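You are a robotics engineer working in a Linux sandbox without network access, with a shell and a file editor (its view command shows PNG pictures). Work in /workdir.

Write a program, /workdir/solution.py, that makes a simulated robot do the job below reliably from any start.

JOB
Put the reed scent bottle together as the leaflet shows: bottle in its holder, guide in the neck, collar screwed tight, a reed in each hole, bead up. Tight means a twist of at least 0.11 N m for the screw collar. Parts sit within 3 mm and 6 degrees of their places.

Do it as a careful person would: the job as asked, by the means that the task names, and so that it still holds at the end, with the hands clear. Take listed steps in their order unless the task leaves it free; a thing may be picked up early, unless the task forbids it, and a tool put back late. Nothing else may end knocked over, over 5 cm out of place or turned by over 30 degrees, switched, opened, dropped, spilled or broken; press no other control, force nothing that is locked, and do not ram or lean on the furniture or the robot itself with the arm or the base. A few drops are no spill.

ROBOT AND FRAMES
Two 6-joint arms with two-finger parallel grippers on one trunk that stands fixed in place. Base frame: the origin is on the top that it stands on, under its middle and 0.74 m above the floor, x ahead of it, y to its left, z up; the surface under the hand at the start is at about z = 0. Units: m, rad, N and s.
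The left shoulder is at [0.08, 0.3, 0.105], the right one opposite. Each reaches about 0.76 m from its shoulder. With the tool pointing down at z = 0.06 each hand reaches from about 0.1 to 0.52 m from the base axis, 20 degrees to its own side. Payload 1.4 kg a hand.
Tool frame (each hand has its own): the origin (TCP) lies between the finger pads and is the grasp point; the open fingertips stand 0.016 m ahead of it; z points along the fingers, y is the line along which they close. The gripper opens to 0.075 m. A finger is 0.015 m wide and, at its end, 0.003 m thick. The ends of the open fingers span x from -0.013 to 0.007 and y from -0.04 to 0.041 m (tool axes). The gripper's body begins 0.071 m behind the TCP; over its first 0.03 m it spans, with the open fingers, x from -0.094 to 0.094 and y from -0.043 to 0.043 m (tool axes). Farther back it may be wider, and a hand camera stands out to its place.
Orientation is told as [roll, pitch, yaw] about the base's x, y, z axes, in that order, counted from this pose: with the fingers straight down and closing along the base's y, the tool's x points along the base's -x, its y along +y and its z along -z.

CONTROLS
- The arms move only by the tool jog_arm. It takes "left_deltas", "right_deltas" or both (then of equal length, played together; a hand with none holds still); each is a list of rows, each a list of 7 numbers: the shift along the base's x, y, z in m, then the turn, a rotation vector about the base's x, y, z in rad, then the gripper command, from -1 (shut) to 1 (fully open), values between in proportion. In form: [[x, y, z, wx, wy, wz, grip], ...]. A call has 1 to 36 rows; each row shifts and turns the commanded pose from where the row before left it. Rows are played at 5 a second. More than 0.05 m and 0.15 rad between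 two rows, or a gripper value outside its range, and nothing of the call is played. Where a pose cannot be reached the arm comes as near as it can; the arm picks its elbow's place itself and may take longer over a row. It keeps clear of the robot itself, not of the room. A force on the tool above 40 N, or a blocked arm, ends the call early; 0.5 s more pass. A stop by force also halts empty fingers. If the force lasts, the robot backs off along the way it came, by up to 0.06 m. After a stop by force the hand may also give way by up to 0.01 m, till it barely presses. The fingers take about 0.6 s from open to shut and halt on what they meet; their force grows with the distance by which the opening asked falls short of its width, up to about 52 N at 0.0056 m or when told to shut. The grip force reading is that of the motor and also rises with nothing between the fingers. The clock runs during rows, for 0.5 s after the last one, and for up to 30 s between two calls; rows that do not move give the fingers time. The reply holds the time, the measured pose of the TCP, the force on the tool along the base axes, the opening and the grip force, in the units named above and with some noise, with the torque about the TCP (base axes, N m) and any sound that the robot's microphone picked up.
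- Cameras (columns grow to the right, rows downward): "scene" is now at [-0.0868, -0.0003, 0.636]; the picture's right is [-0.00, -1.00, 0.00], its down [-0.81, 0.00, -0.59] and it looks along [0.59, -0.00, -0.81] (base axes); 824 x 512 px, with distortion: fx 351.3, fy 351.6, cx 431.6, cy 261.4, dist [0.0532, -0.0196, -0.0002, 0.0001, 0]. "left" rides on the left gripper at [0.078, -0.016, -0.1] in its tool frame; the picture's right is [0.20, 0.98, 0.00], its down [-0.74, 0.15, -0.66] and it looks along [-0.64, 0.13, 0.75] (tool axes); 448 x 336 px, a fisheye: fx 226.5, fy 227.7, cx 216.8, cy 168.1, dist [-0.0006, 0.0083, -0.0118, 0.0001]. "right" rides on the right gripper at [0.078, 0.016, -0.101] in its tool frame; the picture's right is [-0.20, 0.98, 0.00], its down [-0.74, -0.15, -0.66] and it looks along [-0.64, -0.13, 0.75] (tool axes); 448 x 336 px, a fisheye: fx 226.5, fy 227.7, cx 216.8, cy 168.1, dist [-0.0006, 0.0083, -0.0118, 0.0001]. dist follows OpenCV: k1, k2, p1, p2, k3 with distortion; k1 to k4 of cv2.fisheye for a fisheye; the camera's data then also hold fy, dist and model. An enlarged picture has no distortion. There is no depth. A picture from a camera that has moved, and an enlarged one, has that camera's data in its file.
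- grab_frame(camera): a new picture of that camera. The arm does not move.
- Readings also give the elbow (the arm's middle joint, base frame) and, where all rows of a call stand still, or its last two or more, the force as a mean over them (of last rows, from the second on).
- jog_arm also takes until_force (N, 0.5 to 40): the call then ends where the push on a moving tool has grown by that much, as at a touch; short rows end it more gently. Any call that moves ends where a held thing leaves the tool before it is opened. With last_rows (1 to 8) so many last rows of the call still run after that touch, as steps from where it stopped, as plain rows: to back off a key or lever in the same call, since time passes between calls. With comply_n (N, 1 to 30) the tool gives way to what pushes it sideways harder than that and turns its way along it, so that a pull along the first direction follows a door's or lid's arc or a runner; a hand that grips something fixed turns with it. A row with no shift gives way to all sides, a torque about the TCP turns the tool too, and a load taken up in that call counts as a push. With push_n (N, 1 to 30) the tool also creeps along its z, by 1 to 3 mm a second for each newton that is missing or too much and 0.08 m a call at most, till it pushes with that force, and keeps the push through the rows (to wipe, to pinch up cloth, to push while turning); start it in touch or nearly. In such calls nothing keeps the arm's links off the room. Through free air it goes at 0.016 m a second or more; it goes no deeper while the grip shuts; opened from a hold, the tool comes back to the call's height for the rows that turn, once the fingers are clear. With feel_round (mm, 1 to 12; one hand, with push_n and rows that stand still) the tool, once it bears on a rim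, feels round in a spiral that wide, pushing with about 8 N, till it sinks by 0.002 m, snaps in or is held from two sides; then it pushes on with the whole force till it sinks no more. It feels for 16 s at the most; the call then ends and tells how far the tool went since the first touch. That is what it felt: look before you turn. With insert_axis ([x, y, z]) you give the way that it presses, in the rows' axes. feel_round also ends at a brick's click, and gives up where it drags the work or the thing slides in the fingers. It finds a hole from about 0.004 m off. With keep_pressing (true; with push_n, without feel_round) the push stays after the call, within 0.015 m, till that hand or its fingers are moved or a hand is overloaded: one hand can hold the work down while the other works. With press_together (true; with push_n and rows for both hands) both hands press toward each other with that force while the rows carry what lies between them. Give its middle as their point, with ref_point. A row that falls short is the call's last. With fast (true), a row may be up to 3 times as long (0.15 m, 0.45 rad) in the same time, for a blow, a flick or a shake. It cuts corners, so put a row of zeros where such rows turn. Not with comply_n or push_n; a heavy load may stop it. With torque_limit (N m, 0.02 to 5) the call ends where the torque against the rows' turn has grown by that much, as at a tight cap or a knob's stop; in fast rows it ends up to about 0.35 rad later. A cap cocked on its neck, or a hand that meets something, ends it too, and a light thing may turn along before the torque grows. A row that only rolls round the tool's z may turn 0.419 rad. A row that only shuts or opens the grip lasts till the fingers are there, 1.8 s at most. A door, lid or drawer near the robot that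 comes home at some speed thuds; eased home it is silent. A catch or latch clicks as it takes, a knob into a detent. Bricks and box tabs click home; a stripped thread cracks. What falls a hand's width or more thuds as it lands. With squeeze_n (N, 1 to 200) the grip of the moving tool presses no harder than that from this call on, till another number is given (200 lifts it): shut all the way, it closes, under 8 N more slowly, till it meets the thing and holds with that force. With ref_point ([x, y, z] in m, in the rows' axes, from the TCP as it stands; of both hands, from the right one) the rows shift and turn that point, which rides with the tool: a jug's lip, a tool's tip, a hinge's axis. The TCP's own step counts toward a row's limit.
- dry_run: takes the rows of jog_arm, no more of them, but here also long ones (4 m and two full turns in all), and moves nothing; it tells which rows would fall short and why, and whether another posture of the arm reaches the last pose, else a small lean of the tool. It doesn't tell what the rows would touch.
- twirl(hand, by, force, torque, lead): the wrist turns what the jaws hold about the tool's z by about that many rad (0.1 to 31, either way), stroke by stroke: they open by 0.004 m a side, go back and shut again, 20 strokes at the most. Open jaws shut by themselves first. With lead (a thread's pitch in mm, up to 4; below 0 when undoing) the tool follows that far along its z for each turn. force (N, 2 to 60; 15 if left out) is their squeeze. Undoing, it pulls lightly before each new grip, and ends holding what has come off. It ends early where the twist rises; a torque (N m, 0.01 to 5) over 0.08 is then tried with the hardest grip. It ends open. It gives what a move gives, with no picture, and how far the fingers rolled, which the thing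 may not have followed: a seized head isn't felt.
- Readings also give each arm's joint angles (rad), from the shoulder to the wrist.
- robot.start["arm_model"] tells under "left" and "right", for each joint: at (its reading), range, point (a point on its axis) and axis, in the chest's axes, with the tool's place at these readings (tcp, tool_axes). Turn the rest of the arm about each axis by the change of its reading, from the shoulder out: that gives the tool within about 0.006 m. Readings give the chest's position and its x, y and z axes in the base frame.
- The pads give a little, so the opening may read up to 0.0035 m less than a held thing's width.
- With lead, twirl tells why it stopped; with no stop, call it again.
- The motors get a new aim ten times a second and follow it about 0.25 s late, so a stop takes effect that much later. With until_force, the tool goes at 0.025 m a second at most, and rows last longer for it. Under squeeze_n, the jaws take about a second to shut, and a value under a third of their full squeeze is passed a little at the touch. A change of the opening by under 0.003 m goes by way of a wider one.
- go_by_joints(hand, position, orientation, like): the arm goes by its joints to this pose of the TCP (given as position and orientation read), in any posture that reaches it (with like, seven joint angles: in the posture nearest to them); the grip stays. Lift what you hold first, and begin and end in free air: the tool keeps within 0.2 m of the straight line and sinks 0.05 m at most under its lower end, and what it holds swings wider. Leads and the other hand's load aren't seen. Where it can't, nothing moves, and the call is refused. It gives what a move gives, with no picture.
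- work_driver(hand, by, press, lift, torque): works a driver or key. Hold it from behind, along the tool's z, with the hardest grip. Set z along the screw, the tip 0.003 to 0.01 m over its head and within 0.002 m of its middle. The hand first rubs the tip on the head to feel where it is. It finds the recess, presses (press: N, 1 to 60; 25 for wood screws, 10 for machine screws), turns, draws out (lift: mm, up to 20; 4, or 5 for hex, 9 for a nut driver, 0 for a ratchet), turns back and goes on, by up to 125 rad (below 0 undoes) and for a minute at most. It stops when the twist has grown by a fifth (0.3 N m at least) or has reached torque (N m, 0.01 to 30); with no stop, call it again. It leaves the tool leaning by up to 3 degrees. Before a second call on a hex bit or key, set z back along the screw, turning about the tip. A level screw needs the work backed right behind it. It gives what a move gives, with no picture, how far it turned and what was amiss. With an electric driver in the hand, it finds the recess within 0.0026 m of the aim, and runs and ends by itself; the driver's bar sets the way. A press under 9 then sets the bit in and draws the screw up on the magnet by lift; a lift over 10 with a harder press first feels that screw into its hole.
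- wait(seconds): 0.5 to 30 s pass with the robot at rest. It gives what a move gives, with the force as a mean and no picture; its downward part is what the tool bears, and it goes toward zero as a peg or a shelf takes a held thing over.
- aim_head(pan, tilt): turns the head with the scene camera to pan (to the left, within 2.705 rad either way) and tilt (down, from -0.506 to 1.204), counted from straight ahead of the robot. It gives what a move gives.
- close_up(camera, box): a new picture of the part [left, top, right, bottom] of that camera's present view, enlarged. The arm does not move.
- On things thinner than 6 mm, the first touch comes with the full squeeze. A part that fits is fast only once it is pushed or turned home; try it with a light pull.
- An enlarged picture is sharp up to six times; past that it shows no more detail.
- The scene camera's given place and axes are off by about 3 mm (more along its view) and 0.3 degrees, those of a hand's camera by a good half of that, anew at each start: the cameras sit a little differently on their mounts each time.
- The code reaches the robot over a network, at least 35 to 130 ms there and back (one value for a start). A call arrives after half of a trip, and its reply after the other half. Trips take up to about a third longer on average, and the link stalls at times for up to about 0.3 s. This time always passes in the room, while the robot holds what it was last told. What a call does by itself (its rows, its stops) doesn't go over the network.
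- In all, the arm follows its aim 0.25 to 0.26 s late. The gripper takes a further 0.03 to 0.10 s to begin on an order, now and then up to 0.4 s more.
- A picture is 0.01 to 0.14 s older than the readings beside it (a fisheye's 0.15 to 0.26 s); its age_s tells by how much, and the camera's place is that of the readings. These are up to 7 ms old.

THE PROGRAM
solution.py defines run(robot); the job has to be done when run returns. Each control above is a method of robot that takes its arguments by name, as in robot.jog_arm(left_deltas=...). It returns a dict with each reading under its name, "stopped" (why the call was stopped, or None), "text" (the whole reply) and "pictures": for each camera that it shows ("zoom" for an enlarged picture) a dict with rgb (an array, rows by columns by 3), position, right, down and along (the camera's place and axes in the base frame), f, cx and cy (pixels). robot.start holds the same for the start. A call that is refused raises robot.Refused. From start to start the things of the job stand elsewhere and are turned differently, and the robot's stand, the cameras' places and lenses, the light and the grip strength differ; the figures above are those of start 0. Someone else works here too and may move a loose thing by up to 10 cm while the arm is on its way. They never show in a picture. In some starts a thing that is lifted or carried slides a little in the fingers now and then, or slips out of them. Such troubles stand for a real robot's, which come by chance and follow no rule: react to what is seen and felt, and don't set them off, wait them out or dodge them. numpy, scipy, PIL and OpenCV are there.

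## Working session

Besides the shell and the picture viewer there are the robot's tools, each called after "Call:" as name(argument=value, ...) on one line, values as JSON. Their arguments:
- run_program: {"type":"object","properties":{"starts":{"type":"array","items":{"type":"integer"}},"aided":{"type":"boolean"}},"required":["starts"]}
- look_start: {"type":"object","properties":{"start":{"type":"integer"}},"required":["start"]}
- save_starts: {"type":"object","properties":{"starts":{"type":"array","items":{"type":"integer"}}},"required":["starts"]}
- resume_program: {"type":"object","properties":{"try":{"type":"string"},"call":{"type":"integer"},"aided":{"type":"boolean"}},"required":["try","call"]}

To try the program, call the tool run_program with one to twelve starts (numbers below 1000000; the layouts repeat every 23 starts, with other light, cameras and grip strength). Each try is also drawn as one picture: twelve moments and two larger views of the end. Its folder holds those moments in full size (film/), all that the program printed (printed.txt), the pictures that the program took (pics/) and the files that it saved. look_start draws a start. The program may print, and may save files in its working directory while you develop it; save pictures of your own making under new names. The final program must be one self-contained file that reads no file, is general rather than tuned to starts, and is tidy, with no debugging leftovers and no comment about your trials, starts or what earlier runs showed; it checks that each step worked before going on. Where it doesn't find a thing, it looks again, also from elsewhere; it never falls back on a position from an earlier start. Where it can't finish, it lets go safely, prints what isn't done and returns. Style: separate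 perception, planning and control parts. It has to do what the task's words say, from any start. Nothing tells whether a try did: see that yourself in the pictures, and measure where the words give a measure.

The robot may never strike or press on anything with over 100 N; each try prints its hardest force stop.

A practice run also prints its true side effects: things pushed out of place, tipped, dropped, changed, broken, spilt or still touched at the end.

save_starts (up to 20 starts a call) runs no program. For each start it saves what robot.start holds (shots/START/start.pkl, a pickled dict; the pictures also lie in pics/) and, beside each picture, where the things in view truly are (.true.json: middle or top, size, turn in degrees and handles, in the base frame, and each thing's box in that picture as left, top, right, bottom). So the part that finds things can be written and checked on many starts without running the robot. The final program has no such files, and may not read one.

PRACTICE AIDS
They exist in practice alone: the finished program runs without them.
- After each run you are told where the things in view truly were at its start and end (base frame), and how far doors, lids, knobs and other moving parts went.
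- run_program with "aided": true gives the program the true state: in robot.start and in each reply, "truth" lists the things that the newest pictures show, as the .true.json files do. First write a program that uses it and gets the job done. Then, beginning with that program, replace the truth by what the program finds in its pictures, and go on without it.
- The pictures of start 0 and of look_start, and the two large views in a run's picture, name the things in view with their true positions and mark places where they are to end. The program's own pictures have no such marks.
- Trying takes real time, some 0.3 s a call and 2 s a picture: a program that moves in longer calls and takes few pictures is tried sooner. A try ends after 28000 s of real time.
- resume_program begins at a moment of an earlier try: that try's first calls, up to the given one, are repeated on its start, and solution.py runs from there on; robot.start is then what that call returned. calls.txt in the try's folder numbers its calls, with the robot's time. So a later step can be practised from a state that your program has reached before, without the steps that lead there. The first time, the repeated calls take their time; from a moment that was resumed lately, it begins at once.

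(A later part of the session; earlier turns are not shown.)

```bash
cd /workdir; cat dev/src_021/e_job.py
```

```text
# =============================================================================
# The job
# =============================================================================

@dataclass(frozen=True)
class Part:
    """How a part is held, and how it goes into its place."""
    shape: Shape
    width: float        # between the fingers
    opening: float      # of the fingers as they come down round it
    tip_height: float   # of the fingertips over its foot
    squeeze: float
    seat: float         # height of its foot once it is set in place
    rim: float          # how far over its seat the close fit begins
    clear: float        # how far over its seat it is clear of what is there

    def grip(self, tilt):
        """The tool's pose in the frame of the part."""
        reach = {BOTTLE: 0.004, REED: 0.008}.get(self.shape, 0.0115)
        height = self.tip_height + (0.016 - reach) * np.cos(tilt) + 0.006 * np.sin(tilt)
        return pose(height * Z, rot(-tilt * Y) @ DOWN) @ pose(-reach * Z)


NECK_TOP = SOCKET_FLOOR + BOTTLE.height
THREAD_PITCH = 0.003
THREAD_TURN = 4 * np.pi     # from the collar's seat till it is tight
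THREAD_DEPTH = THREAD_PITCH * THREAD_TURN / (2 * np.pi)
FIRM, TIGHT = 0.2, 0.3      # N m as read, with the wrist's friction in it
THE_BOTTLE = Part(BOTTLE, 0.050, 0.075, 0.040, 45, SOCKET_FLOOR, 0.018, 0.020)
THE_GUIDE = Part(GUIDE, 0.031, 0.052, 0.014, 20, NECK_TOP - GUIDE_FLANGE[0], 0.008, 0.0095)
THE_COLLAR = Part(COLLAR, 0.049, 0.068, 0.005, 25, NECK_TOP - 0.0055, 0.007, 0.018)
A_REED = Part(REED, 0.011, 0.028, 0.1455, 8, SOCKET_FLOOR + BOTTLE_FLOOR, 0.0955, 0.0955)
PARTS = (THE_BOTTLE, THE_GUIDE, THE_COLLAR)
REED_LIFT = 0.055           # draws a reed out of the rack
REED_STAGE = 0.130          # the height of its tip as it comes to the guide
REED_RELEASE = A_REED.seat + REED_LENGTH + 0.004 - A_REED.tip_height    # keeps the fingers over the other beads

PARKED = np.array([0.8, -0.3, 1.35, 1.3, 0, 0])
HEAD_AIM = dict(pan=0.0, tilt=1.0)
TRIES = 5

# How far things may lie from where they are believed to be.
FIXED = spread(0.0002, 0.0002, 0.001, 0.001)
STANDING = spread(0.001, 0.0002, 0.001, 0.01)
LOOSE = spread(0.004, 0.0007, 0.004, 0.08)
SEATED = spread(0.0005, 0.003, 0.02, 0.03)
AS_GRIPPED = np.diag(np.square([0.0005, 0.0006, 0.0005, 0.005, 0.006, 0.008]))
SLID = np.diag(np.square([0.004, 0.0006, 0.004, 0.005, 0.1, 0.008]))
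IN_RACK = spread(0.003, 0.0001, 0.02, 0.001)
IN_GUIDE = spread(0.0015, 0.0001, 0.02, 0.001)
AS_DRAWN = spread(0.0025, 0.003, 0.035, 0.001)
AS_MEASURED = spread(0.0012, 0.0002, 0.01, 0.001)


def parked(hand, swing=PARKED[0]):
    return np.r_[swing * hand.model.sign, PARKED[1:]]


def is_tight(twists):
    """Whether the twists read so far show the collar to be tight: a high one, or a run of firm ones."""
    return max(twists, default=0) > TIGHT or sum(twist > FIRM for twist in twists) >= 6


def under_bead(reed):
    """Where a reed's tip would be if it hung straight down from its bead."""
    return apply(reed.pose, BEAD_MIDDLE * Z) - BEAD_MIDDLE * Z


def turned_spread(covariance, rotation):
    both = np.kron(np.eye(2), rotation)
    return both @ covariance @ both.T


def between_pads(load):
    """A held thing, in the tool's frame, as the flat pads centre and square it."""
    up = unit(load.pose[:3, 2] * [1, 0, 1])
    square = np.c_[np.cross(Y, up), Y, up]
    yaw = azimuth(square.T @ load.pose[:3, 0])
    if load.shape is BOTTLE:
        yaw -= wrap(yaw, np.pi / 2)
    grasp = -load.position @ load.pose[:3, 2]
    return Thing(load.shape, pose(apply(load.pose, grasp * Z) * [1, 0, 1] - grasp * up, square @ rot(yaw * Z)))


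def tool_holding(load, position, yaw):
    """The tool's pose, turned to a yaw, at which its load stands upright at a position."""
    own_yaw = azimuth(np.cross(load.pose[1, :3], Z))
    return upright(position, yaw - own_yaw) @ inv(load.pose)


class Job:
    def __init__(self, robot):
        self.robot = robot
        self.head = Camera(robot, 'scene')
        self.hands = [Hand(robot, 'left'), Hand(robot, 'right')]
        self.things = {}        # by shape name, where each was last seen
        self.assembled = []     # the shapes that are in place
        self.reeds = []         # those still to be fetched
        self.placed = {}        # the reeds in the guide, by the number of their hole
        self.calibrated = set()
        self.turn_left = THREAD_TURN
        self.lookout = None     # the hand that stands watching the guide
        self.lookout_flaws = 0.0
        self.doubts = []

    # ---- Looking ------------------------------------------------------------

    def others(self, *left_out):
        things = [*self.things.values(), *self.reeds, *self.placed.values()]
        return [thing for thing in things if not any(thing is out or thing.shape is out for out in left_out)]

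    def from_head(self, points=None, margin=0.02):
        view = self.head.wide() if points is None else self.head.close_up(points, margin)
        return view.hide([part for hand in self.hands for part in hand.parts()])

    def find(self, shape, wide):
        """Looks for a thing on the table in a wide view, and measures it in an enlarged one."""
        self.things.pop(shape.name, None)
        others = [] if shape is HOLDER else self.others(REED)
        for thing in sightings(wide, shape, self.things.get('leaflet'), others):
            seen, fit = fit_any_yaw(self.from_head(thing.hull), thing, spread(0.003, 0.0003, 0.002, 0.1), others)
            if fit.quality > 0.55:
                self.things[shape.name] = seen
                return True
        return False

    def survey(self, shapes):
        """Finds things on the table, if need be with the head aimed and the arms parked elsewhere."""
        looks = [(None, HEAD_AIM)] + [(swing, dict(pan=pan, tilt=tilt)) for swing, pan, tilt in (
            (None, 0.6, 1.1), (None, -0.6, 1.1), (2.0, 0.0, 1.0), (0.2, 0.9, 1.1), (None, -0.9, 1.1))]
        for swing, aim in looks:
            for hand in self.hands if swing else ():
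                self.park(hand, swing)
            if aim is not HEAD_AIM:
                self.robot.aim_head(**aim)
            wide = self.from_head()
            shapes = [shape for shape in shapes if not self.find(shape, wide)]
            if not shapes:
                break
        if aim is not HEAD_AIM:
            self.robot.aim_head(**HEAD_AIM)
            self.head.wide()
            for hand in self.hands:
                self.park(hand)
        if shapes:
            raise Trouble(f'the {shapes[0].name} is not to be seen')

    def level_head(self):
        """Sets the head camera's height by the known size of the holder."""
        holder = self.things['holder']
        fit = fit_things([self.from_head(holder.hull)], [holder], spread(0.006, 0.006, 0.003, 0.01))
        if fit.quality > 0.6:
            seen = fit.moved(holder.pose)
            self.head.correction = shifted(self.head.correction, -seen[2, 3] * Z)
            self.things['holder'] = Thing(HOLDER, upright(seen[:3, 3] * [1, 1, 0], azimuth(seen[:3, 0])))

    def first_survey(self):
        self.robot.aim_head(**HEAD_AIM)
        leaflet = find_leaflet(self.from_head())
        if leaflet is not None:
            self.things['leaflet'] = leaflet
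        self.survey([HOLDER])
        self.level_head()
        self.survey([RACK, BOTTLE, GUIDE, COLLAR])
        self.count_reeds()

    def count_reeds(self):
        rack = self.things['rack']
        view = self.from_head(np.vstack([rack.hull, rack.hull + 0.125 * Z]), 0.01)
        self.reeds = reeds_in_rack(view, rack)

    def follow_holder(self):
        """Finds the holder again; what is in it goes along."""
        before = self.things['holder']
        fit = fit_things([self.from_head(before.hull)], [before], LOOSE, self.others(HOLDER))
        if fit.quality > 0.7:
            self.things['holder'] = Thing(HOLDER, fit.moved(before.pose))
        else:
            try:
                self.survey([HOLDER])
            finally:
                self.things.setdefault('holder', before)
        after = self.things['holder']
        after.pose = upright(after.position * [1, 1, 0], before.yaw + wrap(after.yaw - before.yaw, np.pi / 2))
        step = after.pose @ inv(before.pose)
        self.things.update({shape.name: self.things[shape.name].moved(step) for shape in self.assembled})
        self.placed = {hole: reed.moved(step) for hole, reed in self.placed.items()}

    def height_in_place(self, shape, height):
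        """Measures from the head a part that should be in the holder. Gives how far over a height it sits."""
        thing = Thing(shape, self.things['holder'].pose @ pose(height * Z))
        view, others = self.from_head(thing.hull, 0.015), self.others(shape)
        if shape is GUIDE:
            thing, fit = fit_any_yaw(view, thing, SEATED, others)
        else:
            fit = fit_things([view], [thing], SEATED, others)
            thing = Thing(shape, fit.moved(thing.pose))
        if fit.quality < 0.6:
            return np.inf
        self.things[shape.name] = thing
        return abs(thing.position[2] - height) + 0.02 * lean_of(thing.pose)

    def register(self, hand, view, things, slack, least=0.45):
        """Corrects the arm's model by things in its camera's view. Gives the step to where they are seen."""
        prior = 1.5 * hand.model.doubt(hand.joints, things[0].middle) + slack
        others = self.others(*(thing.shape for thing in things)) + ([hand.held] if hand.load else [])
        fit = fit_things([view], things, prior, others)
        if fit.quality < least:
            raise Trouble(f'the {hand.side} camera does not show the {things[0].shape.name} where it was')
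        before = hand.model.camera(hand.joints)
        hand.model.learn_camera(hand.joints, fit, prior)
        correction = hand.model.camera(hand.joints) @ inv(before)
        view.pose = correction @ view.pose
        return correction @ fit.moved(np.eye(4))

    def measure_load(self, hand, view, afresh=False):
        """Finds where the held thing sits in the fingers; of the glass, only a clear slide counts later on."""
        held, tool = hand.held, hand.tool
        firm = fit_things([view], [held], turned_spread(AS_GRIPPED, tool[:3, :3]), search=False)
        slid = fit_things([view], [held], turned_spread(SLID, tool[:3, :3]))
        has_slid = slid.found > 1.2 * firm.found + 4
        fit = slid if has_slid else firm
        if fit.quality < 0.3:
            raise Trouble(f'the {held.shape.name} is not in the fingers as it was')
        if afresh or has_slid or held.shape is not BOTTLE:
            hand.load = Thing(held.shape, inv(tool) @ fit.moved(held.pose))

    def look_at_holder(self, hand):
        """Measures the holder and the load in one view. Gives the holder as seen."""
        holder = self.things['holder']
        view = hand.close_up(np.vstack([holder.hull, hand.held.hull]), 0.005)
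        holder = holder.moved(self.register(hand, view, [holder], STANDING))
        self.measure_load(hand, view)
        return holder

    # ---- Moving -------------------------------------------------------------

    def other_hand(self, hand):
        return self.hands[hand is self.hands[0]]

    def space(self, hand, opening=None, load=None, without=(), other_arm=None):
        other_arm = self.other_hand(hand).parts() if other_arm is None else other_arm
        return Space(hand.model, self.others(*without), other_arm, hand.opening if opening is None else opening, load)

    def travel(self, hand, joints):
        """Goes to a posture; over a loose bottle, wherever it may have been moved to."""
        if joints is None:
            raise Trouble(f'the {hand.side} arm cannot reach that far')
        space = self.space(hand, load=hand.load)
        if 'bottle' in self.things and BOTTLE not in self.assembled:
            space.floor = BOTTLE.height - 0.015
        in_the_way = self.lookout is self.other_hand(hand)
        try:
            if in_the_way and space.gap_to_other_arm(joints) < 0.04:
                raise Trouble('the other arm is in the way')
            way = space.path(hand.joints, joints)
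        except Trouble:
            if not in_the_way:
                raise
            self.park(self.lookout)
            return self.travel(hand, joints)
        hand.follow(way[1:], 0.11 if hand.load else 0.16, rest=3)

    def parked_parts(self, hand):
        return hand.model.parts(parked(hand), WIDEST)

    def is_parked(self, hand, swing=PARKED[0]):
        return np.abs(hand.joints - parked(hand, swing)).max() < 0.1

    def park(self, hand, swing=PARKED[0]):
        if self.lookout is hand:
            self.lookout = None
        if not self.is_parked(hand, swing):
            self.travel(hand, parked(hand, swing))
        hand.regain_aim()

    def rise_from_start(self, hand):
        """Goes straight up, back and aside, which needs no knowledge of the table."""
        tool, axis = hand.tool, np.cross(heading(hand.joints[0]), Z)
        way = [hand.model.read_joints(twisted(tool, np.r_[0.04 * k * Z, 0.24 * k * axis], tool[:3, 3])) for k in range(1, 5)]
        hand.follow([joints for joints in way if leeway(joints) > 0] + [np.r_[hand.joints[0], PARKED[1:]], parked(hand)])
        hand.regain_aim()

    def viewpoints(self, space, points, distances, tilts):
        """Postures from which an arm's camera faces one of some points, the best first, each with its cost."""
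        found, model = [], space.model
        space.floor = 0.05
        for point, distance, roll, tilt, aside in itertools.product(
                points, distances, np.arange(-1.6, 1.7, 0.4), tilts, (0.25, 0.45)):
            turn = rot((azimuth(point - model.base) + roll) * Z) @ rot(-tilt * Y) @ DOWN
            tool = pose(point - turn @ (model.mount[:3, 3] + distance * unit(np.array([-aside, 0, 1]))), turn)
            cost, joints = space.cost([tool], 0.035)
            if joints is not None:
                found.append((cost + 10 * distance + abs(tilt - tilts[0]), joints))
        return sorted(found, key=lambda pair: pair[0])

    def calibrate(self, hand, shape=HOLDER):
        """Learns an arm's errors from two looks at the holder or the rack, unless that is done."""
        if (hand.side, shape.name) in self.calibrated:
            return
        thing, seen_from = self.things[shape.name], []
        if shape is HOLDER:
            points, tilts, slack = [thing.middle], (0, 0.2, 0.4, 0.6, 0.8), FIXED
        else:
            points, tilts, slack = apply(thing.pose, [[-0.05, 0, 0.04], [0.05, 0, 0.04]]), (0.6, 0.9, 0.3, 0), STANDING
        hand.open_to(WIDEST)
        for _, joints in self.viewpoints(self.space(hand), points, (0.23, 0.32), tilts):
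            if len(seen_from) < 2 and all(np.abs(joints - before).max() > 0.7 for before in seen_from):
                self.travel(hand, joints)
                seen_from.append(joints)
                self.register(hand, hand.close_up(thing.hull, 0.03), [thing], slack)
< truncated lines 314-515 >
...rn / (2 * np.pi) * Z
                hand.swing(upright(place, yaw) @ grip, place, -turn, -sink, touching=True)
                place, yaw = place - sink, yaw - turn
                twists.append(hand.torque[2])
                self.turn_left -= turn
                print('  turned %.2f left %.2f twist %.2f' % (turn, self.turn_left, twists[-1]))
            self.things['collar'] = Thing(COLLAR, upright(self.things['collar'].position * [1, 1, 0] + place[2] * Z))
            hand.open_to(THE_COLLAR.opening)
        hand.glide(hand.model.raised(hand.tool, 0.04))
        self.park(hand)
        self.follow_holder()
        if self.height_in_place(COLLAR, THE_COLLAR.seat - THREAD_DEPTH) > 0.0018:
            raise Trouble('the collar is stiff but not down')

    # ---- Reeds --------------------------------------------------------------

    @property
    def guide_top(self):
        return apply(self.things['guide'].pose, GUIDE.height * Z)

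    def hole(self, number):
        return apply(self.things['guide'].pose, HOLES[number])

    def watched(self):
        """Points that both cameras have to see while a reed goes in."""
        return self.guide_top + np.array([[0, 0, 0], [0, 0, 0.04], [0, 0, 0.08]])

    def reed_yaw(self, hand, grip):
        """The cheapest yaw at which a hand can lower a reed into the guide in the head's sight, with its cost."""
        space = self.space(hand, A_REED.opening, None, self.placed.values(), self.parked_parts(self.other_hand(hand)))
        options = [(np.inf, 0.0)]
        for yaw in azimuth(self.guide_top - hand.model.base) + np.arange(-1.25, 1.3, 0.25):
            cost, joints = space.cost([upright([*self.guide_top[:2], z], yaw) @ grip for z in (REED_STAGE, REED_RELEASE)], 0.006)
            if joints is not None:
                gap = sight_gap(self.head.lens.eye, self.watched(), hand.model.parts(joints, A_REED.opening))
                options.append((cost + 60 * max(0.025 - gap, 0), yaw))
        return min(options)

    def plan_reed(self):
        """The hand, the reed, the tilt and the yaw with which to take the next reed."""
        plans = []
        for hand, tilt in itertools.product(self.hands[::-1], (0.9, 0.75, 1.05, 1.2, 1.35, 1.5)):
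            put_cost, _ = self.reed_yaw(hand, A_REED.grip(tilt))
            for reed in self.reeds if put_cost < np.inf else ():
                space = self.space(hand, A_REED.opening, without=[reed], other_arm=self.parked_parts(self.other_hand(hand)))
                cost, yaw = self.best_yaw(space, A_REED, upright(under_bead(reed)), tilt, (0, REED_LIFT))
                if cost < np.inf:
                    plans.append((cost + put_cost + 0.5 * abs(tilt - 0.9) + 2 * (hand.side == 'left'), hand, reed, tilt, yaw))
            if any(plan[0] < 0.7 + 2 * (hand.side == 'left') for plan in plans):
                break
        if not plans:
            raise Trouble('no hand can bring a reed')
        return min(plans, key=lambda plan: plan[0])[1:]

    def take_reed(self):
        """Draws a reed out of the rack by its bead. Gives the hand that holds it."""
        hand, reed, tilt, yaw = self.plan_reed()
        if self.lookout is hand or self.lookout is None:
            self.lookout = None
            self.park(self.other_hand(hand))
        print('reed', hand.side, tilt, yaw, reed.position * 1000)
        self.calibrate(hand)
        self.calibrate(hand, RACK)
        hand.open_to(A_REED.opening)

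        def grasp():
            return upright(under_bead(reed), yaw) @ A_REED.grip(tilt)

        self.travel(hand, hand.model.joints_for(shifted(grasp(), 0.04 * Z)))
        fit = fit_stem([hand.close_up(reed.hull, 0.02)], reed, IN_RACK, self.others(reed))
        if fit.quality < 0.5:
            raise Trouble('the reed is not where it was')
        reed.pose = fit.moved(reed.pose)
        hand.glide(shifted(grasp(), 0.018 * Z))
        hand.glide(grasp(), 0.04)
        hand.line_up(grasp(), np.zeros(3), [0.0015, 0.0015, 0.0012, 0.025, 0.025, 0.04])
        self.take_hold(hand, A_REED, reed)
        self.reeds = [other for other in self.reeds if other is not reed]
        hand.glide(shifted(hand.tool, REED_LIFT * Z), 0.05, touching=True)
        return hand

    def plan_lookout(self, watcher, high, low):
        """A posture in which one arm sees the guide from another side than the head.

        The working arm is given by its parts with the reed over the guide and with the reed in it.
        """
        head, watched = self.head.lens.eye, self.watched()
        space = self.space(watcher, WIDEST, other_arm=[np.vstack(both) for both in zip(high, low)])

        def flaws(joints):
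            eye, own = watcher.model.camera(joints)[:3, 3], watcher.model.parts(joints, WIDEST)
            between = abs(np.sin(azimuth(eye - watched[0]) - azimuth(head - watched[0])))
            gap = min(sight_gap(eye, watched, high), sight_gap(head, watched, own))
            return (8 * (1 - between) + 4 * max(0.55 - unit(eye - watched[0])[2], 0) + 80 * max(0.04 - gap, 0)
                    + 80 * max(0.075 - space.clearance(joints[None])[0], 0))

        if self.lookout is watcher and flaws(watcher.joints) < self.lookout_flaws + 1:
            return watcher.joints
        options = self.viewpoints(space, watched[1:2], (0.24, 0.29, 0.34), (0.6, 0.4, 0.8, 1.0, 0.2))
        if not options:
            raise Trouble('the other hand has no place to watch from')
        _, joints = min(options, key=lambda pair: pair[0] + flaws(pair[1]))
        self.lookout_flaws = flaws(joints)
        return joints

    def plan_approach(self, hand, yaw, eyes, other_arm):
        """The next hole, and a place beside the guide that both eyes see freely and that is open toward it."""
        space, options = self.space(hand, load=hand.load, other_arm=other_arm), []
        for way in map(heading, np.arange(0, 2 * np.pi, np.pi / 8)):
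            stage = np.r_[(self.guide_top + 0.045 * way)[:2], REED_STAGE]
            cost, _ = space.cost([tool_holding(hand.load, stage, yaw)], 0.008)
            sights = [unit((eye - stage) * [1, 1, 0]) for eye in eyes]
            cost += sum(3 * max(0.6 - abs(np.cross(sight, way)[2]), 0) - 0.2 * sight @ way for sight in sights)
            for number in set(range(REED_COUNT)) - set(self.placed):
                track = np.linspace(stage, self.hole(number), 20)
                if all(np.linalg.norm((track - self.hole(other))[:, :2], axis=1).min() > 0.0113 for other in self.placed):
                    options.append((cost + 5 * (self.hole(number) - self.guide_top) @ way, number, stage))
        cost, number, stage = min(options, key=lambda option: option[0])
        if cost == np.inf:
            raise Trouble('there is no open way to a hole')
        return number, stage

    def views_of_guide(self, watcher, points):
        """Views of the guide and some points from the head and from a hand, each set right by the guide."""
        things = [self.things['guide'], self.things['collar']]
        points = np.vstack([points, *(thing.hull for thing in things)])
        arms = [part for hand in self.hands for part in hand.parts()]
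        views = [self.from_head(points, 0.012), watcher.close_up(points, 0.012).hide(self.other_hand(watcher).parts())]
        hiding = self.others(GUIDE, COLLAR) + [hand.held for hand in self.hands if hand.load]
        for view in views:
            fit = fit_things([view], things, spread(0.001, 0.0005, 0.001, 0.005), hiding)
            if fit.quality < 0.45:
                raise Trouble('the guide is not where it was')
            view.pose = inv(fit.moved(np.eye(4))) @ view.pose
        return views

    def measure_reed(self, hand, prior=AS_MEASURED, tip_shows=False):
        """Finds from two sides where the held reed is against the guide."""
        held = hand.held
        views = self.views_of_guide(self.other_hand(hand), apply(held.pose, [[0, 0, -0.008], [0, 0, 0.1]]))
        fit = fit_stem(views, held, prior, self.others(), tip_shows)
        if fit.quality < 0.5:
            raise Trouble('the held reed is not to be seen')
        hand.load = Thing(REED, inv(hand.tool) @ fit.moved(held.pose))

    def insert_reed(self, hand):
        """Brings the held reed's tip over a hole, lowers it as far as the beads leave room, and lets go."""
        watcher = self.other_hand(hand)
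        cost, yaw = self.reed_yaw(hand, tool_holding(hand.load, np.zeros(3), 0))
        if cost == np.inf:
            raise Trouble('the hand cannot hold the reed over the guide')
        ends = [hand.model.joints_for(tool_holding(hand.load, [*self.guide_top[:2], z], yaw)) for z in (REED_STAGE, REED_RELEASE)]
        lookout = self.plan_lookout(watcher, *(hand.model.parts(joints, A_REED.opening) for joints in ends))
        number, stage = self.plan_approach(hand, yaw, [self.head.lens.eye, watcher.model.camera(lookout)[:3, 3]],
                                           watcher.model.parts(lookout, WIDEST))
        print('  hole', number, 'yaw %.2f' % yaw, 'flaws %.2f' % self.lookout_flaws, (stage - self.guide_top) * 1000)
        self.travel(hand, hand.model.joints_for(tool_holding(hand.load, stage, yaw)))
        if lookout is not watcher.joints:
            watcher.open_to(WIDEST)
            self.travel(watcher, lookout)
            things = [self.things[shape.name] for shape in (HOLDER, COLLAR, GUIDE)]
            view = watcher.close_up(np.vstack([thing.hull for thing in things]), 0.03).hide(hand.parts())
            self.register(watcher, view, things, FIXED)
            self.lookout = watcher

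        def tool_at(height):
            return tool_holding(hand.load, [*self.hole(number)[:2], height], yaw)

        top = self.guide_top[2]
        self.measure_reed(hand, AS_DRAWN, tip_shows=True)
        hand.glide(tool_holding(hand.load, stage, yaw))
        hand.glide(tool_at(top + 0.011), 0.04)
        for _ in range(5):
            self.measure_reed(hand)
            if not hand.line_up(tool_at(top), hand.load.position, [0.0008, 0.0008, 0.002, 0.02, 0.02, 0.2], hover=0.008, tries=4):
                break
        hand.dip(hand.load.position, top - 0.009)
        self.measure_reed(hand)
        miss = apply(inv(hand.held.pose), self.hole(number))
        print('  in hole', miss * 1000, 'lean %.3f' % lean_of(hand.held.pose))
        if np.hypot(*miss[:2]) > 0.0017 or miss[2] < 0.004:
            raise Trouble('the reed missed its hole')
        fingers = hand.fingertip[2] - hand.held.position[2]
        hand.glide(tool_at(A_REED.seat + max(REED_LENGTH + 0.003 - fingers, 0)), 0.04, touching=True)
        print('  at release', (hand.held.position - self.hole(number)) * 1000)
        hand.load = None
        self.placed[number] = Thing(REED, upright([*self.hole(number)[:2], A_REED.seat]))
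        hand.open_to(A_REED.opening)
        hand.glide(shifted(hand.tool, 0.04 * Z))
        self.settle_reed(hand, number)

    def settle_reed(self, hand, number):
        """Checks that a reed has gone down, and taps it where its bead has caught on the others."""
        reed = self.placed[number]
        for _ in range(3):
            views = self.views_of_guide(self.other_hand(hand), reed.hull[reed.hull[:, 2] > 0.1] + 0.01 * Z)
            fit = fit_stem(views, reed, IN_GUIDE, self.others(reed))
            if fit.quality > 0.5:
                reed.pose = fit.moved(reed.pose)
            if not any(stands_proud(view, reed) for view in views):
                return
            print('Trouble: proud')
            hand.open_to(0.004)
            top, fingertip = apply(reed.pose, REED_LENGTH * Z), apply(inv(hand.tool), hand.fingertip)
            hand.glide(shifted(hand.tool, top + 0.03 * Z - hand.fingertip))
            hand.dip(fingertip, top[2] + 0.002)
            hand.glide(shifted(hand.tool, 0.04 * Z))
        self.doubts.append('a reed may not be all the way down')

    def place_reed(self):
        holding = [hand for hand in self.hands if hand.load]
        self.insert_reed(holding[0] if holding else self.take_reed())

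    def prepare_reeds(self):
        """Measures the guide's holes and the reeds in the rack."""
        if self.height_in_place(GUIDE, THE_GUIDE.seat) > 0.0022:
            raise Trouble('the guide does not show in the neck')
        self.survey([RACK])
        self.count_reeds()

    # ---- Troubles -----------------------------------------------------------

    def unload(self, hand, part):
        """Stands a held part on a free place of the table."""
        space, tilt = self.space(hand, part.opening), np.arccos(-hand.load.pose[2, 2])
        for place in self.free_places(part, hand.held.position)[:120:3]:
            cost, yaw = self.best_yaw(space, part, upright(place), tilt, (0, 0.05))
            if cost < np.inf:
                return self.set_down(hand, part, place, yaw)
        raise Trouble(f'there is no place for the {part.shape.name}')

    def withdraw(self, hand):
        """Takes a hand up from its work and parks it, having stood down any part that it holds."""
        if self.is_parked(hand):
            return
        part = next((part for part in (*PARTS, A_REED) if hand.load and part.shape is hand.load.shape), None)
        if part is None or hand.opening < part.width - 0.005:
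            hand.load = None
        if hand.load is None and hand.command == -1:
            hand.open_to(hand.opening + 0.016)
        if self.space(hand, load=hand.load).clearance(hand.joints[None])[0] < Space.MARGIN:
            hand.glide(hand.model.raised(hand.tool, 0.04), touching=True)
        hand.regain_aim()
        if hand.load and part is not A_REED:
            self.unload(hand, part)
        if hand.load is None:
            self.park(hand)

    def recover(self):
        """Clears the view and finds again whatever may have been moved."""
        self.lookout = None
        for hand in self.hands:
            self.withdraw(hand)
        self.follow_holder()
        self.survey([RACK] + [part.shape for part in PARTS if part.shape not in self.assembled
                              and self.height_in_place(part.shape, part.seat) == np.inf])
        self.count_reeds()

    def persist(self, step, *arguments):
        for count in range(TRIES):
            try:
                if count:
                    self.recover()
                return step(*arguments)
            except Trouble as trouble:
                print(f'Trouble: {trouble}.')
        raise Trouble(f'{TRIES} tries did not do')

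    def run(self):
        for hand in self.hands:
            self.rise_from_start(hand)
        self.first_survey()
        for part in PARTS:
            self.persist(self.fit_part, part)
        self.persist(self.tighten)
        self.persist(self.prepare_reeds)
        while len(self.placed) < REED_COUNT:
            self.persist(self.place_reed)
        for hand in self.hands:
            self.park(hand)


def run(robot):
    Job(robot).run()
```

```bash
cd /workdir; sed -n 312,520p dev/src_021/e_job.py
```

```text
                seen_from.append(joints)
                self.register(hand, hand.close_up(thing.hull, 0.03), [thing], slack)
        self.calibrated.add((hand.side, shape.name))

    # ---- Bottle, guide and collar ---------------------------------------------

    def best_yaw(self, space, part, place, tilt, lifts):
        """The cheapest yaw for holding a part at heights over a place, with its cost."""
        if part.shape is BOTTLE:
            yaws = azimuth(place[:3, 0]) + np.arange(4) * np.pi / 2
        else:
            yaws = azimuth(place[:3, 3] - space.model.base) + np.arange(-2.0, 2.1, 0.25)
        return min((space.cost([upright(place[:3, 3] + lift * Z, yaw) @ part.grip(tilt) for lift in lifts], 0.002)[0], yaw)
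                   for yaw in yaws)

    def grips(self, part, place, lifts, without):
        """By hand and tilt, the cost and yaw of each way to hold a part at a place."""
        found = {}
        for hand, tilt in itertools.product(self.hands, (0.0, 0.15, 0.3, 0.45, 0.6, 0.8)):
            cost, yaw = self.best_yaw(self.space(hand, part.opening, without=without), part, place, tilt, lifts)
            if cost < np.inf:
                found[hand, tilt] = cost + 0.75 * tilt, yaw
        return found

    def free_places(self, part, near):
        """Places on the table with room round them, the nearest to a point first."""
        grid = np.array([[x, y, 0] for x in np.arange(0.12, 0.43, 0.02) for y in np.arange(-0.44, 0.45, 0.02)])
        room = np.min([thing.distance(grid + 0.02 * Z) for thing in self.others(part.shape)], axis=0)
        for hand in self.hands:
            room = np.minimum(room, np.linalg.norm((grid - hand.model.base)[:, :2], axis=1) - 0.1)
        cost = np.linalg.norm((grid - near)[:, :2], axis=1) + 6 * np.maximum(0.08 - room, 0)
        return [grid[k] for k in np.argsort(cost) if room[k] > 0.05]

    def plan_transfer(self, part):
        """How to take a part to its seat or, where one grip cannot, to a place from which another can.

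        Gives the hand, the tilt, the yaws at both ends and that place, or None for the seat.
        """
        def best(first, second):
            return min(((first[key][0] + second[key][0], key) for key in first if key in second),
                       key=lambda pair: pair[0], default=(np.inf, None))

        source = self.things[part.shape.name]
        seat = self.things['holder'].pose @ pose(part.seat * Z)
        takes = self.grips(part, source.pose, (0, 0.05), [part.shape] + self.assembled * bool(source.position[2] > 0.005))
        puts = self.grips(part, seat, (0, part.clear + 0.02), [part.shape, *self.assembled])
        cost, key = best(takes, puts)
        if cost < np.inf:
            return *key, takes[key][1], puts[key][1], None
        for place in self.free_places(part, np.array([0.24, 0, 0]))[:24:3]:
            stops = self.grips(part, upright(place), (0, 0.05), [part.shape])
            cost, key = best(takes, stops)
            if cost + best(stops, puts)[0] < np.inf:
                return *key, takes[key][1], stops[key][1], place
        raise Trouble(f'no hand can bring the {part.shape.name}')

    def take_hold(self, hand, part, thing):
        """Shuts the fingers on a thing that lies between them."""
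        hand.grip(part.squeeze)
        if abs(hand.opening + 0.001 - part.width) > 0.003:
            raise Trouble(f'the fingers did not close on the {part.shape.name} as they should')
        hand.load = between_pads(thing.moved(inv(hand.tool)))

    def pick(self, hand, part, tilt, yaw):
        thing, grip = self.things[part.shape.name], part.grip(tilt)
        clear = part.shape.height - part.tip_height

        def grasp():
            turn = wrap(thing.yaw - yaw, np.pi / 2) if part.shape is BOTTLE else 0
            return upright(thing.position, yaw + turn) @ grip

        hand.open_to(part.opening)
        self.travel(hand, hand.model.joints_for(hand.model.raised(grasp(), max(0.045, clear + 0.015))))
        for lift in (min(clear + 0.004, 0.02), 0):
            thing = thing.moved(self.register(hand, hand.close_up(thing.hull, 0.02 if lift else 0.01), [thing], LOOSE))
            self.things[part.shape.name] = thing
            hand.glide(shifted(grasp(), lift * Z))
        hand.line_up(grasp(), np.zeros(3), [0.0012, 0.0012, 0.0007, 0.025, 0.025, 0.03])
        self.take_hold(hand, part, thing)
        del self.things[part.shape.name]
        hand.glide(shifted(hand.tool, 0.045 * Z))
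        self.measure_load(hand, hand.close_up(hand.held.hull, 0.008), afresh=True)

    def let_go(self, hand, part):
        hand.load = None
        hand.open_to(part.width + 0.016)
        hand.glide(hand.model.raised(hand.tool, part.shape.height - part.tip_height + 0.014))

    def set_down(self, hand, part, place, yaw):
        """Stands the held part on the table."""
        self.travel(hand, hand.model.joints_for(tool_holding(hand.load, place + 0.035 * Z, yaw)))
        hand.glide(tool_holding(hand.load, place + 0.008 * Z, yaw))
        hand.dip(hand.load.position, -0.006)
        self.things[part.shape.name] = Thing(part.shape, upright(hand.held.position * [1, 1, 0], hand.held.yaw))
        self.let_go(hand, part)

    def put(self, hand, part, yaw):
        """Lowers the held part into its place and lets go."""
        holder = self.things['holder']

        def tool_at(lift):
            place = apply(holder.pose, (part.seat + lift) * Z)
            if part.shape is BOTTLE:
                held_yaw = azimuth((tool_holding(hand.load, place, yaw) @ hand.load.pose)[:3, 0])
                return tool_holding(hand.load, place, yaw + wrap(holder.yaw - held_yaw, np.pi / 2))
            return tool_holding(hand.load, place, yaw)

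        self.travel(hand, hand.model.joints_for(tool_at(part.clear + 0.018)))
        holder = self.look_at_holder(hand)
        hand.glide(tool_at(part.rim + 0.005))
        tolerance = [0.0006, 0.0006, 0.0016, 0.015, 0.015, 0.015 if part.shape is BOTTLE else 0.2]
        for _ in range(4):
            holder = self.look_at_holder(hand)
            if not hand.line_up(tool_at(part.rim), hand.load.position, tolerance, hover=0.005):
                break
        hand.dip(hand.load.position, holder.position[2] + part.seat + part.rim - 0.005)
        hand.glide(tool_at(-0.003), 0.025, touching=True)
        holder = self.look_at_holder(hand)
        miss = apply(inv(holder.pose), hand.held.position) - part.seat * Z
        print('seen at', miss * 1000)
        if np.linalg.norm(miss) > 0.003:
            raise Trouble(f'the {part.shape.name} did not go home')
        self.things[part.shape.name] = hand.held.moved(self.things['holder'].pose @ inv(holder.pose))
        self.let_go(hand, part)

    def fit_part(self, part):
        """Puts the bottle, the guide or the collar in its place."""
        for _ in range(3):
            last_seen = self.things.get(part.shape.name)
            miss = np.inf
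            if last_seen is None or last_seen.position[2] > 0.005:
                miss = self.height_in_place(part.shape, part.seat)
            if miss < 0.0022:
                self.assembled.append(part.shape)
                return
            if miss == np.inf:
                self.survey([part.shape])
            hand, tilt, take_yaw, put_yaw, stop = self.plan_transfer(part)
            print(part.shape.name, hand.side, tilt, take_yaw, put_yaw, stop)
            self.calibrate(hand)
            self.pick(hand, part, tilt, take_yaw)
            if stop is None:
                self.put(hand, part, put_yaw)
            else:
                self.set_down(hand, part, stop, put_yaw)
            self.park(hand)
        raise Trouble(f'the {part.shape.name} does not sit in its place')

    # ---- Screwing the collar tight ----------------------------------------------

    def plan_strokes(self):
        """The hand, its tilt and the first and last yaw of the longest clockwise stroke round the collar."""
        place, plans = self.things['collar'].position, []
        for hand, tilt in itertools.product(self.hands, (0.0, 0.15, 0.3, 0.45)):
            space = self.space(hand, THE_COLLAR.opening, without=self.assembled)
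            yaws = azimuth(place - hand.model.base) + np.arange(1.65, -1.66, -0.15)
            free = [space.cost([upright(place + lift * Z, yaw) @ THE_COLLAR.grip(tilt) for lift in (0.002, -0.006)],
                               0.008)[0] < np.inf for yaw in yaws]
            for is_free, run in itertools.groupby(zip(free, yaws), key=lambda pair: pair[0]):
                run = [yaw for _, yaw in run]
                if is_free and run[0] - run[-1] > 0.5:
                    plans.append((run[0] - run[-1] - 2 * tilt, hand, tilt, run[0], run[-1]))
        if not plans:
            raise Trouble('no hand has room to turn the collar')
        return max(plans, key=lambda plan: plan[0])[1:]

    def measure_collar(self, hand):
        """The collar as the hand's camera shows it; its height also checks how far it is still to be turned."""
        holder, collar = self.things['holder'], self.things['collar']
        view = hand.close_up(np.vstack([holder.hull, collar.hull]), 0.005)
        step = self.register(hand, view, [holder], STANDING)
        others = [thing.moved(step) for thing in self.others(COLLAR)]
        fit = fit_things([view], [collar.moved(step)], spread(0.0006, 0.001, 0.005, 0.01), others)
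        if fit.quality < 0.5:
            raise Trouble('the collar is not on the neck')
        seen = fit.moved(step @ collar.pose)
        self.things['collar'] = Thing(COLLAR, inv(step) @ seen)
        by_height = THREAD_TURN * (1 + (self.things['collar'].position[2] - THE_COLLAR.seat) / THREAD_DEPTH)
        print('turn left', self.turn_left, 'by height', by_height)
        self.turn_left = np.clip(self.turn_left, by_height - 1.6, by_height + 1.6)
        return seen[:3, 3]

    def tighten(self):
        """Screws the collar down in long strokes, then in small steps till the twist says that it is tight."""
        hand, tilt, first, last = self.plan_strokes()
        print('strokes', hand.side, tilt, first, last)
        grip, yaw = THE_COLLAR.grip(tilt), (first + last) / 2
        self.calibrate(hand)
        hand.open_to(THE_COLLAR.opening)
        self.travel(hand, hand.model.joints_for(hand.model.raised(upright(self.things['collar'].position, yaw) @ grip, 0.04)))
        place = self.measure_collar(hand)
        hand.glide(upright(place, yaw) @ grip)
        twists = []
        while not is_tight(twists):
            start = min(first, max(last + self.turn_left + 0.8, (first + last) / 2))
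            hand.swing(upright(place, yaw) @ grip, place, start - yaw)
            place, yaw = self.measure_collar(hand), start
            hand.line_up(upright(place, yaw) @ grip, np.zeros(3), [0.001, 0.001, 0.0013, 0.025, 0.025, 0.03])
            hand.grip(THE_COLLAR.squeeze)
            while not is_tight(twists) and yaw - last > 0.03:
                if len(twists) > 50:
                    raise Trouble('the collar does not get tight')
                turn = min(max(self.turn_left - 0.15, 0.04), yaw - last)
                sink = THREAD_PITCH * turn / (2 * np.pi) * Z
                hand.swing(upright(place, yaw) @ grip, place, -turn, -sink, touching=True)
                place, yaw = place - sink, yaw - turn
                twists.append(hand.torque[2])
                self.turn_left -= turn
                print('  turned %.2f left %.2f twist %.2f' % (turn, self.turn_left, twists[-1]))
```

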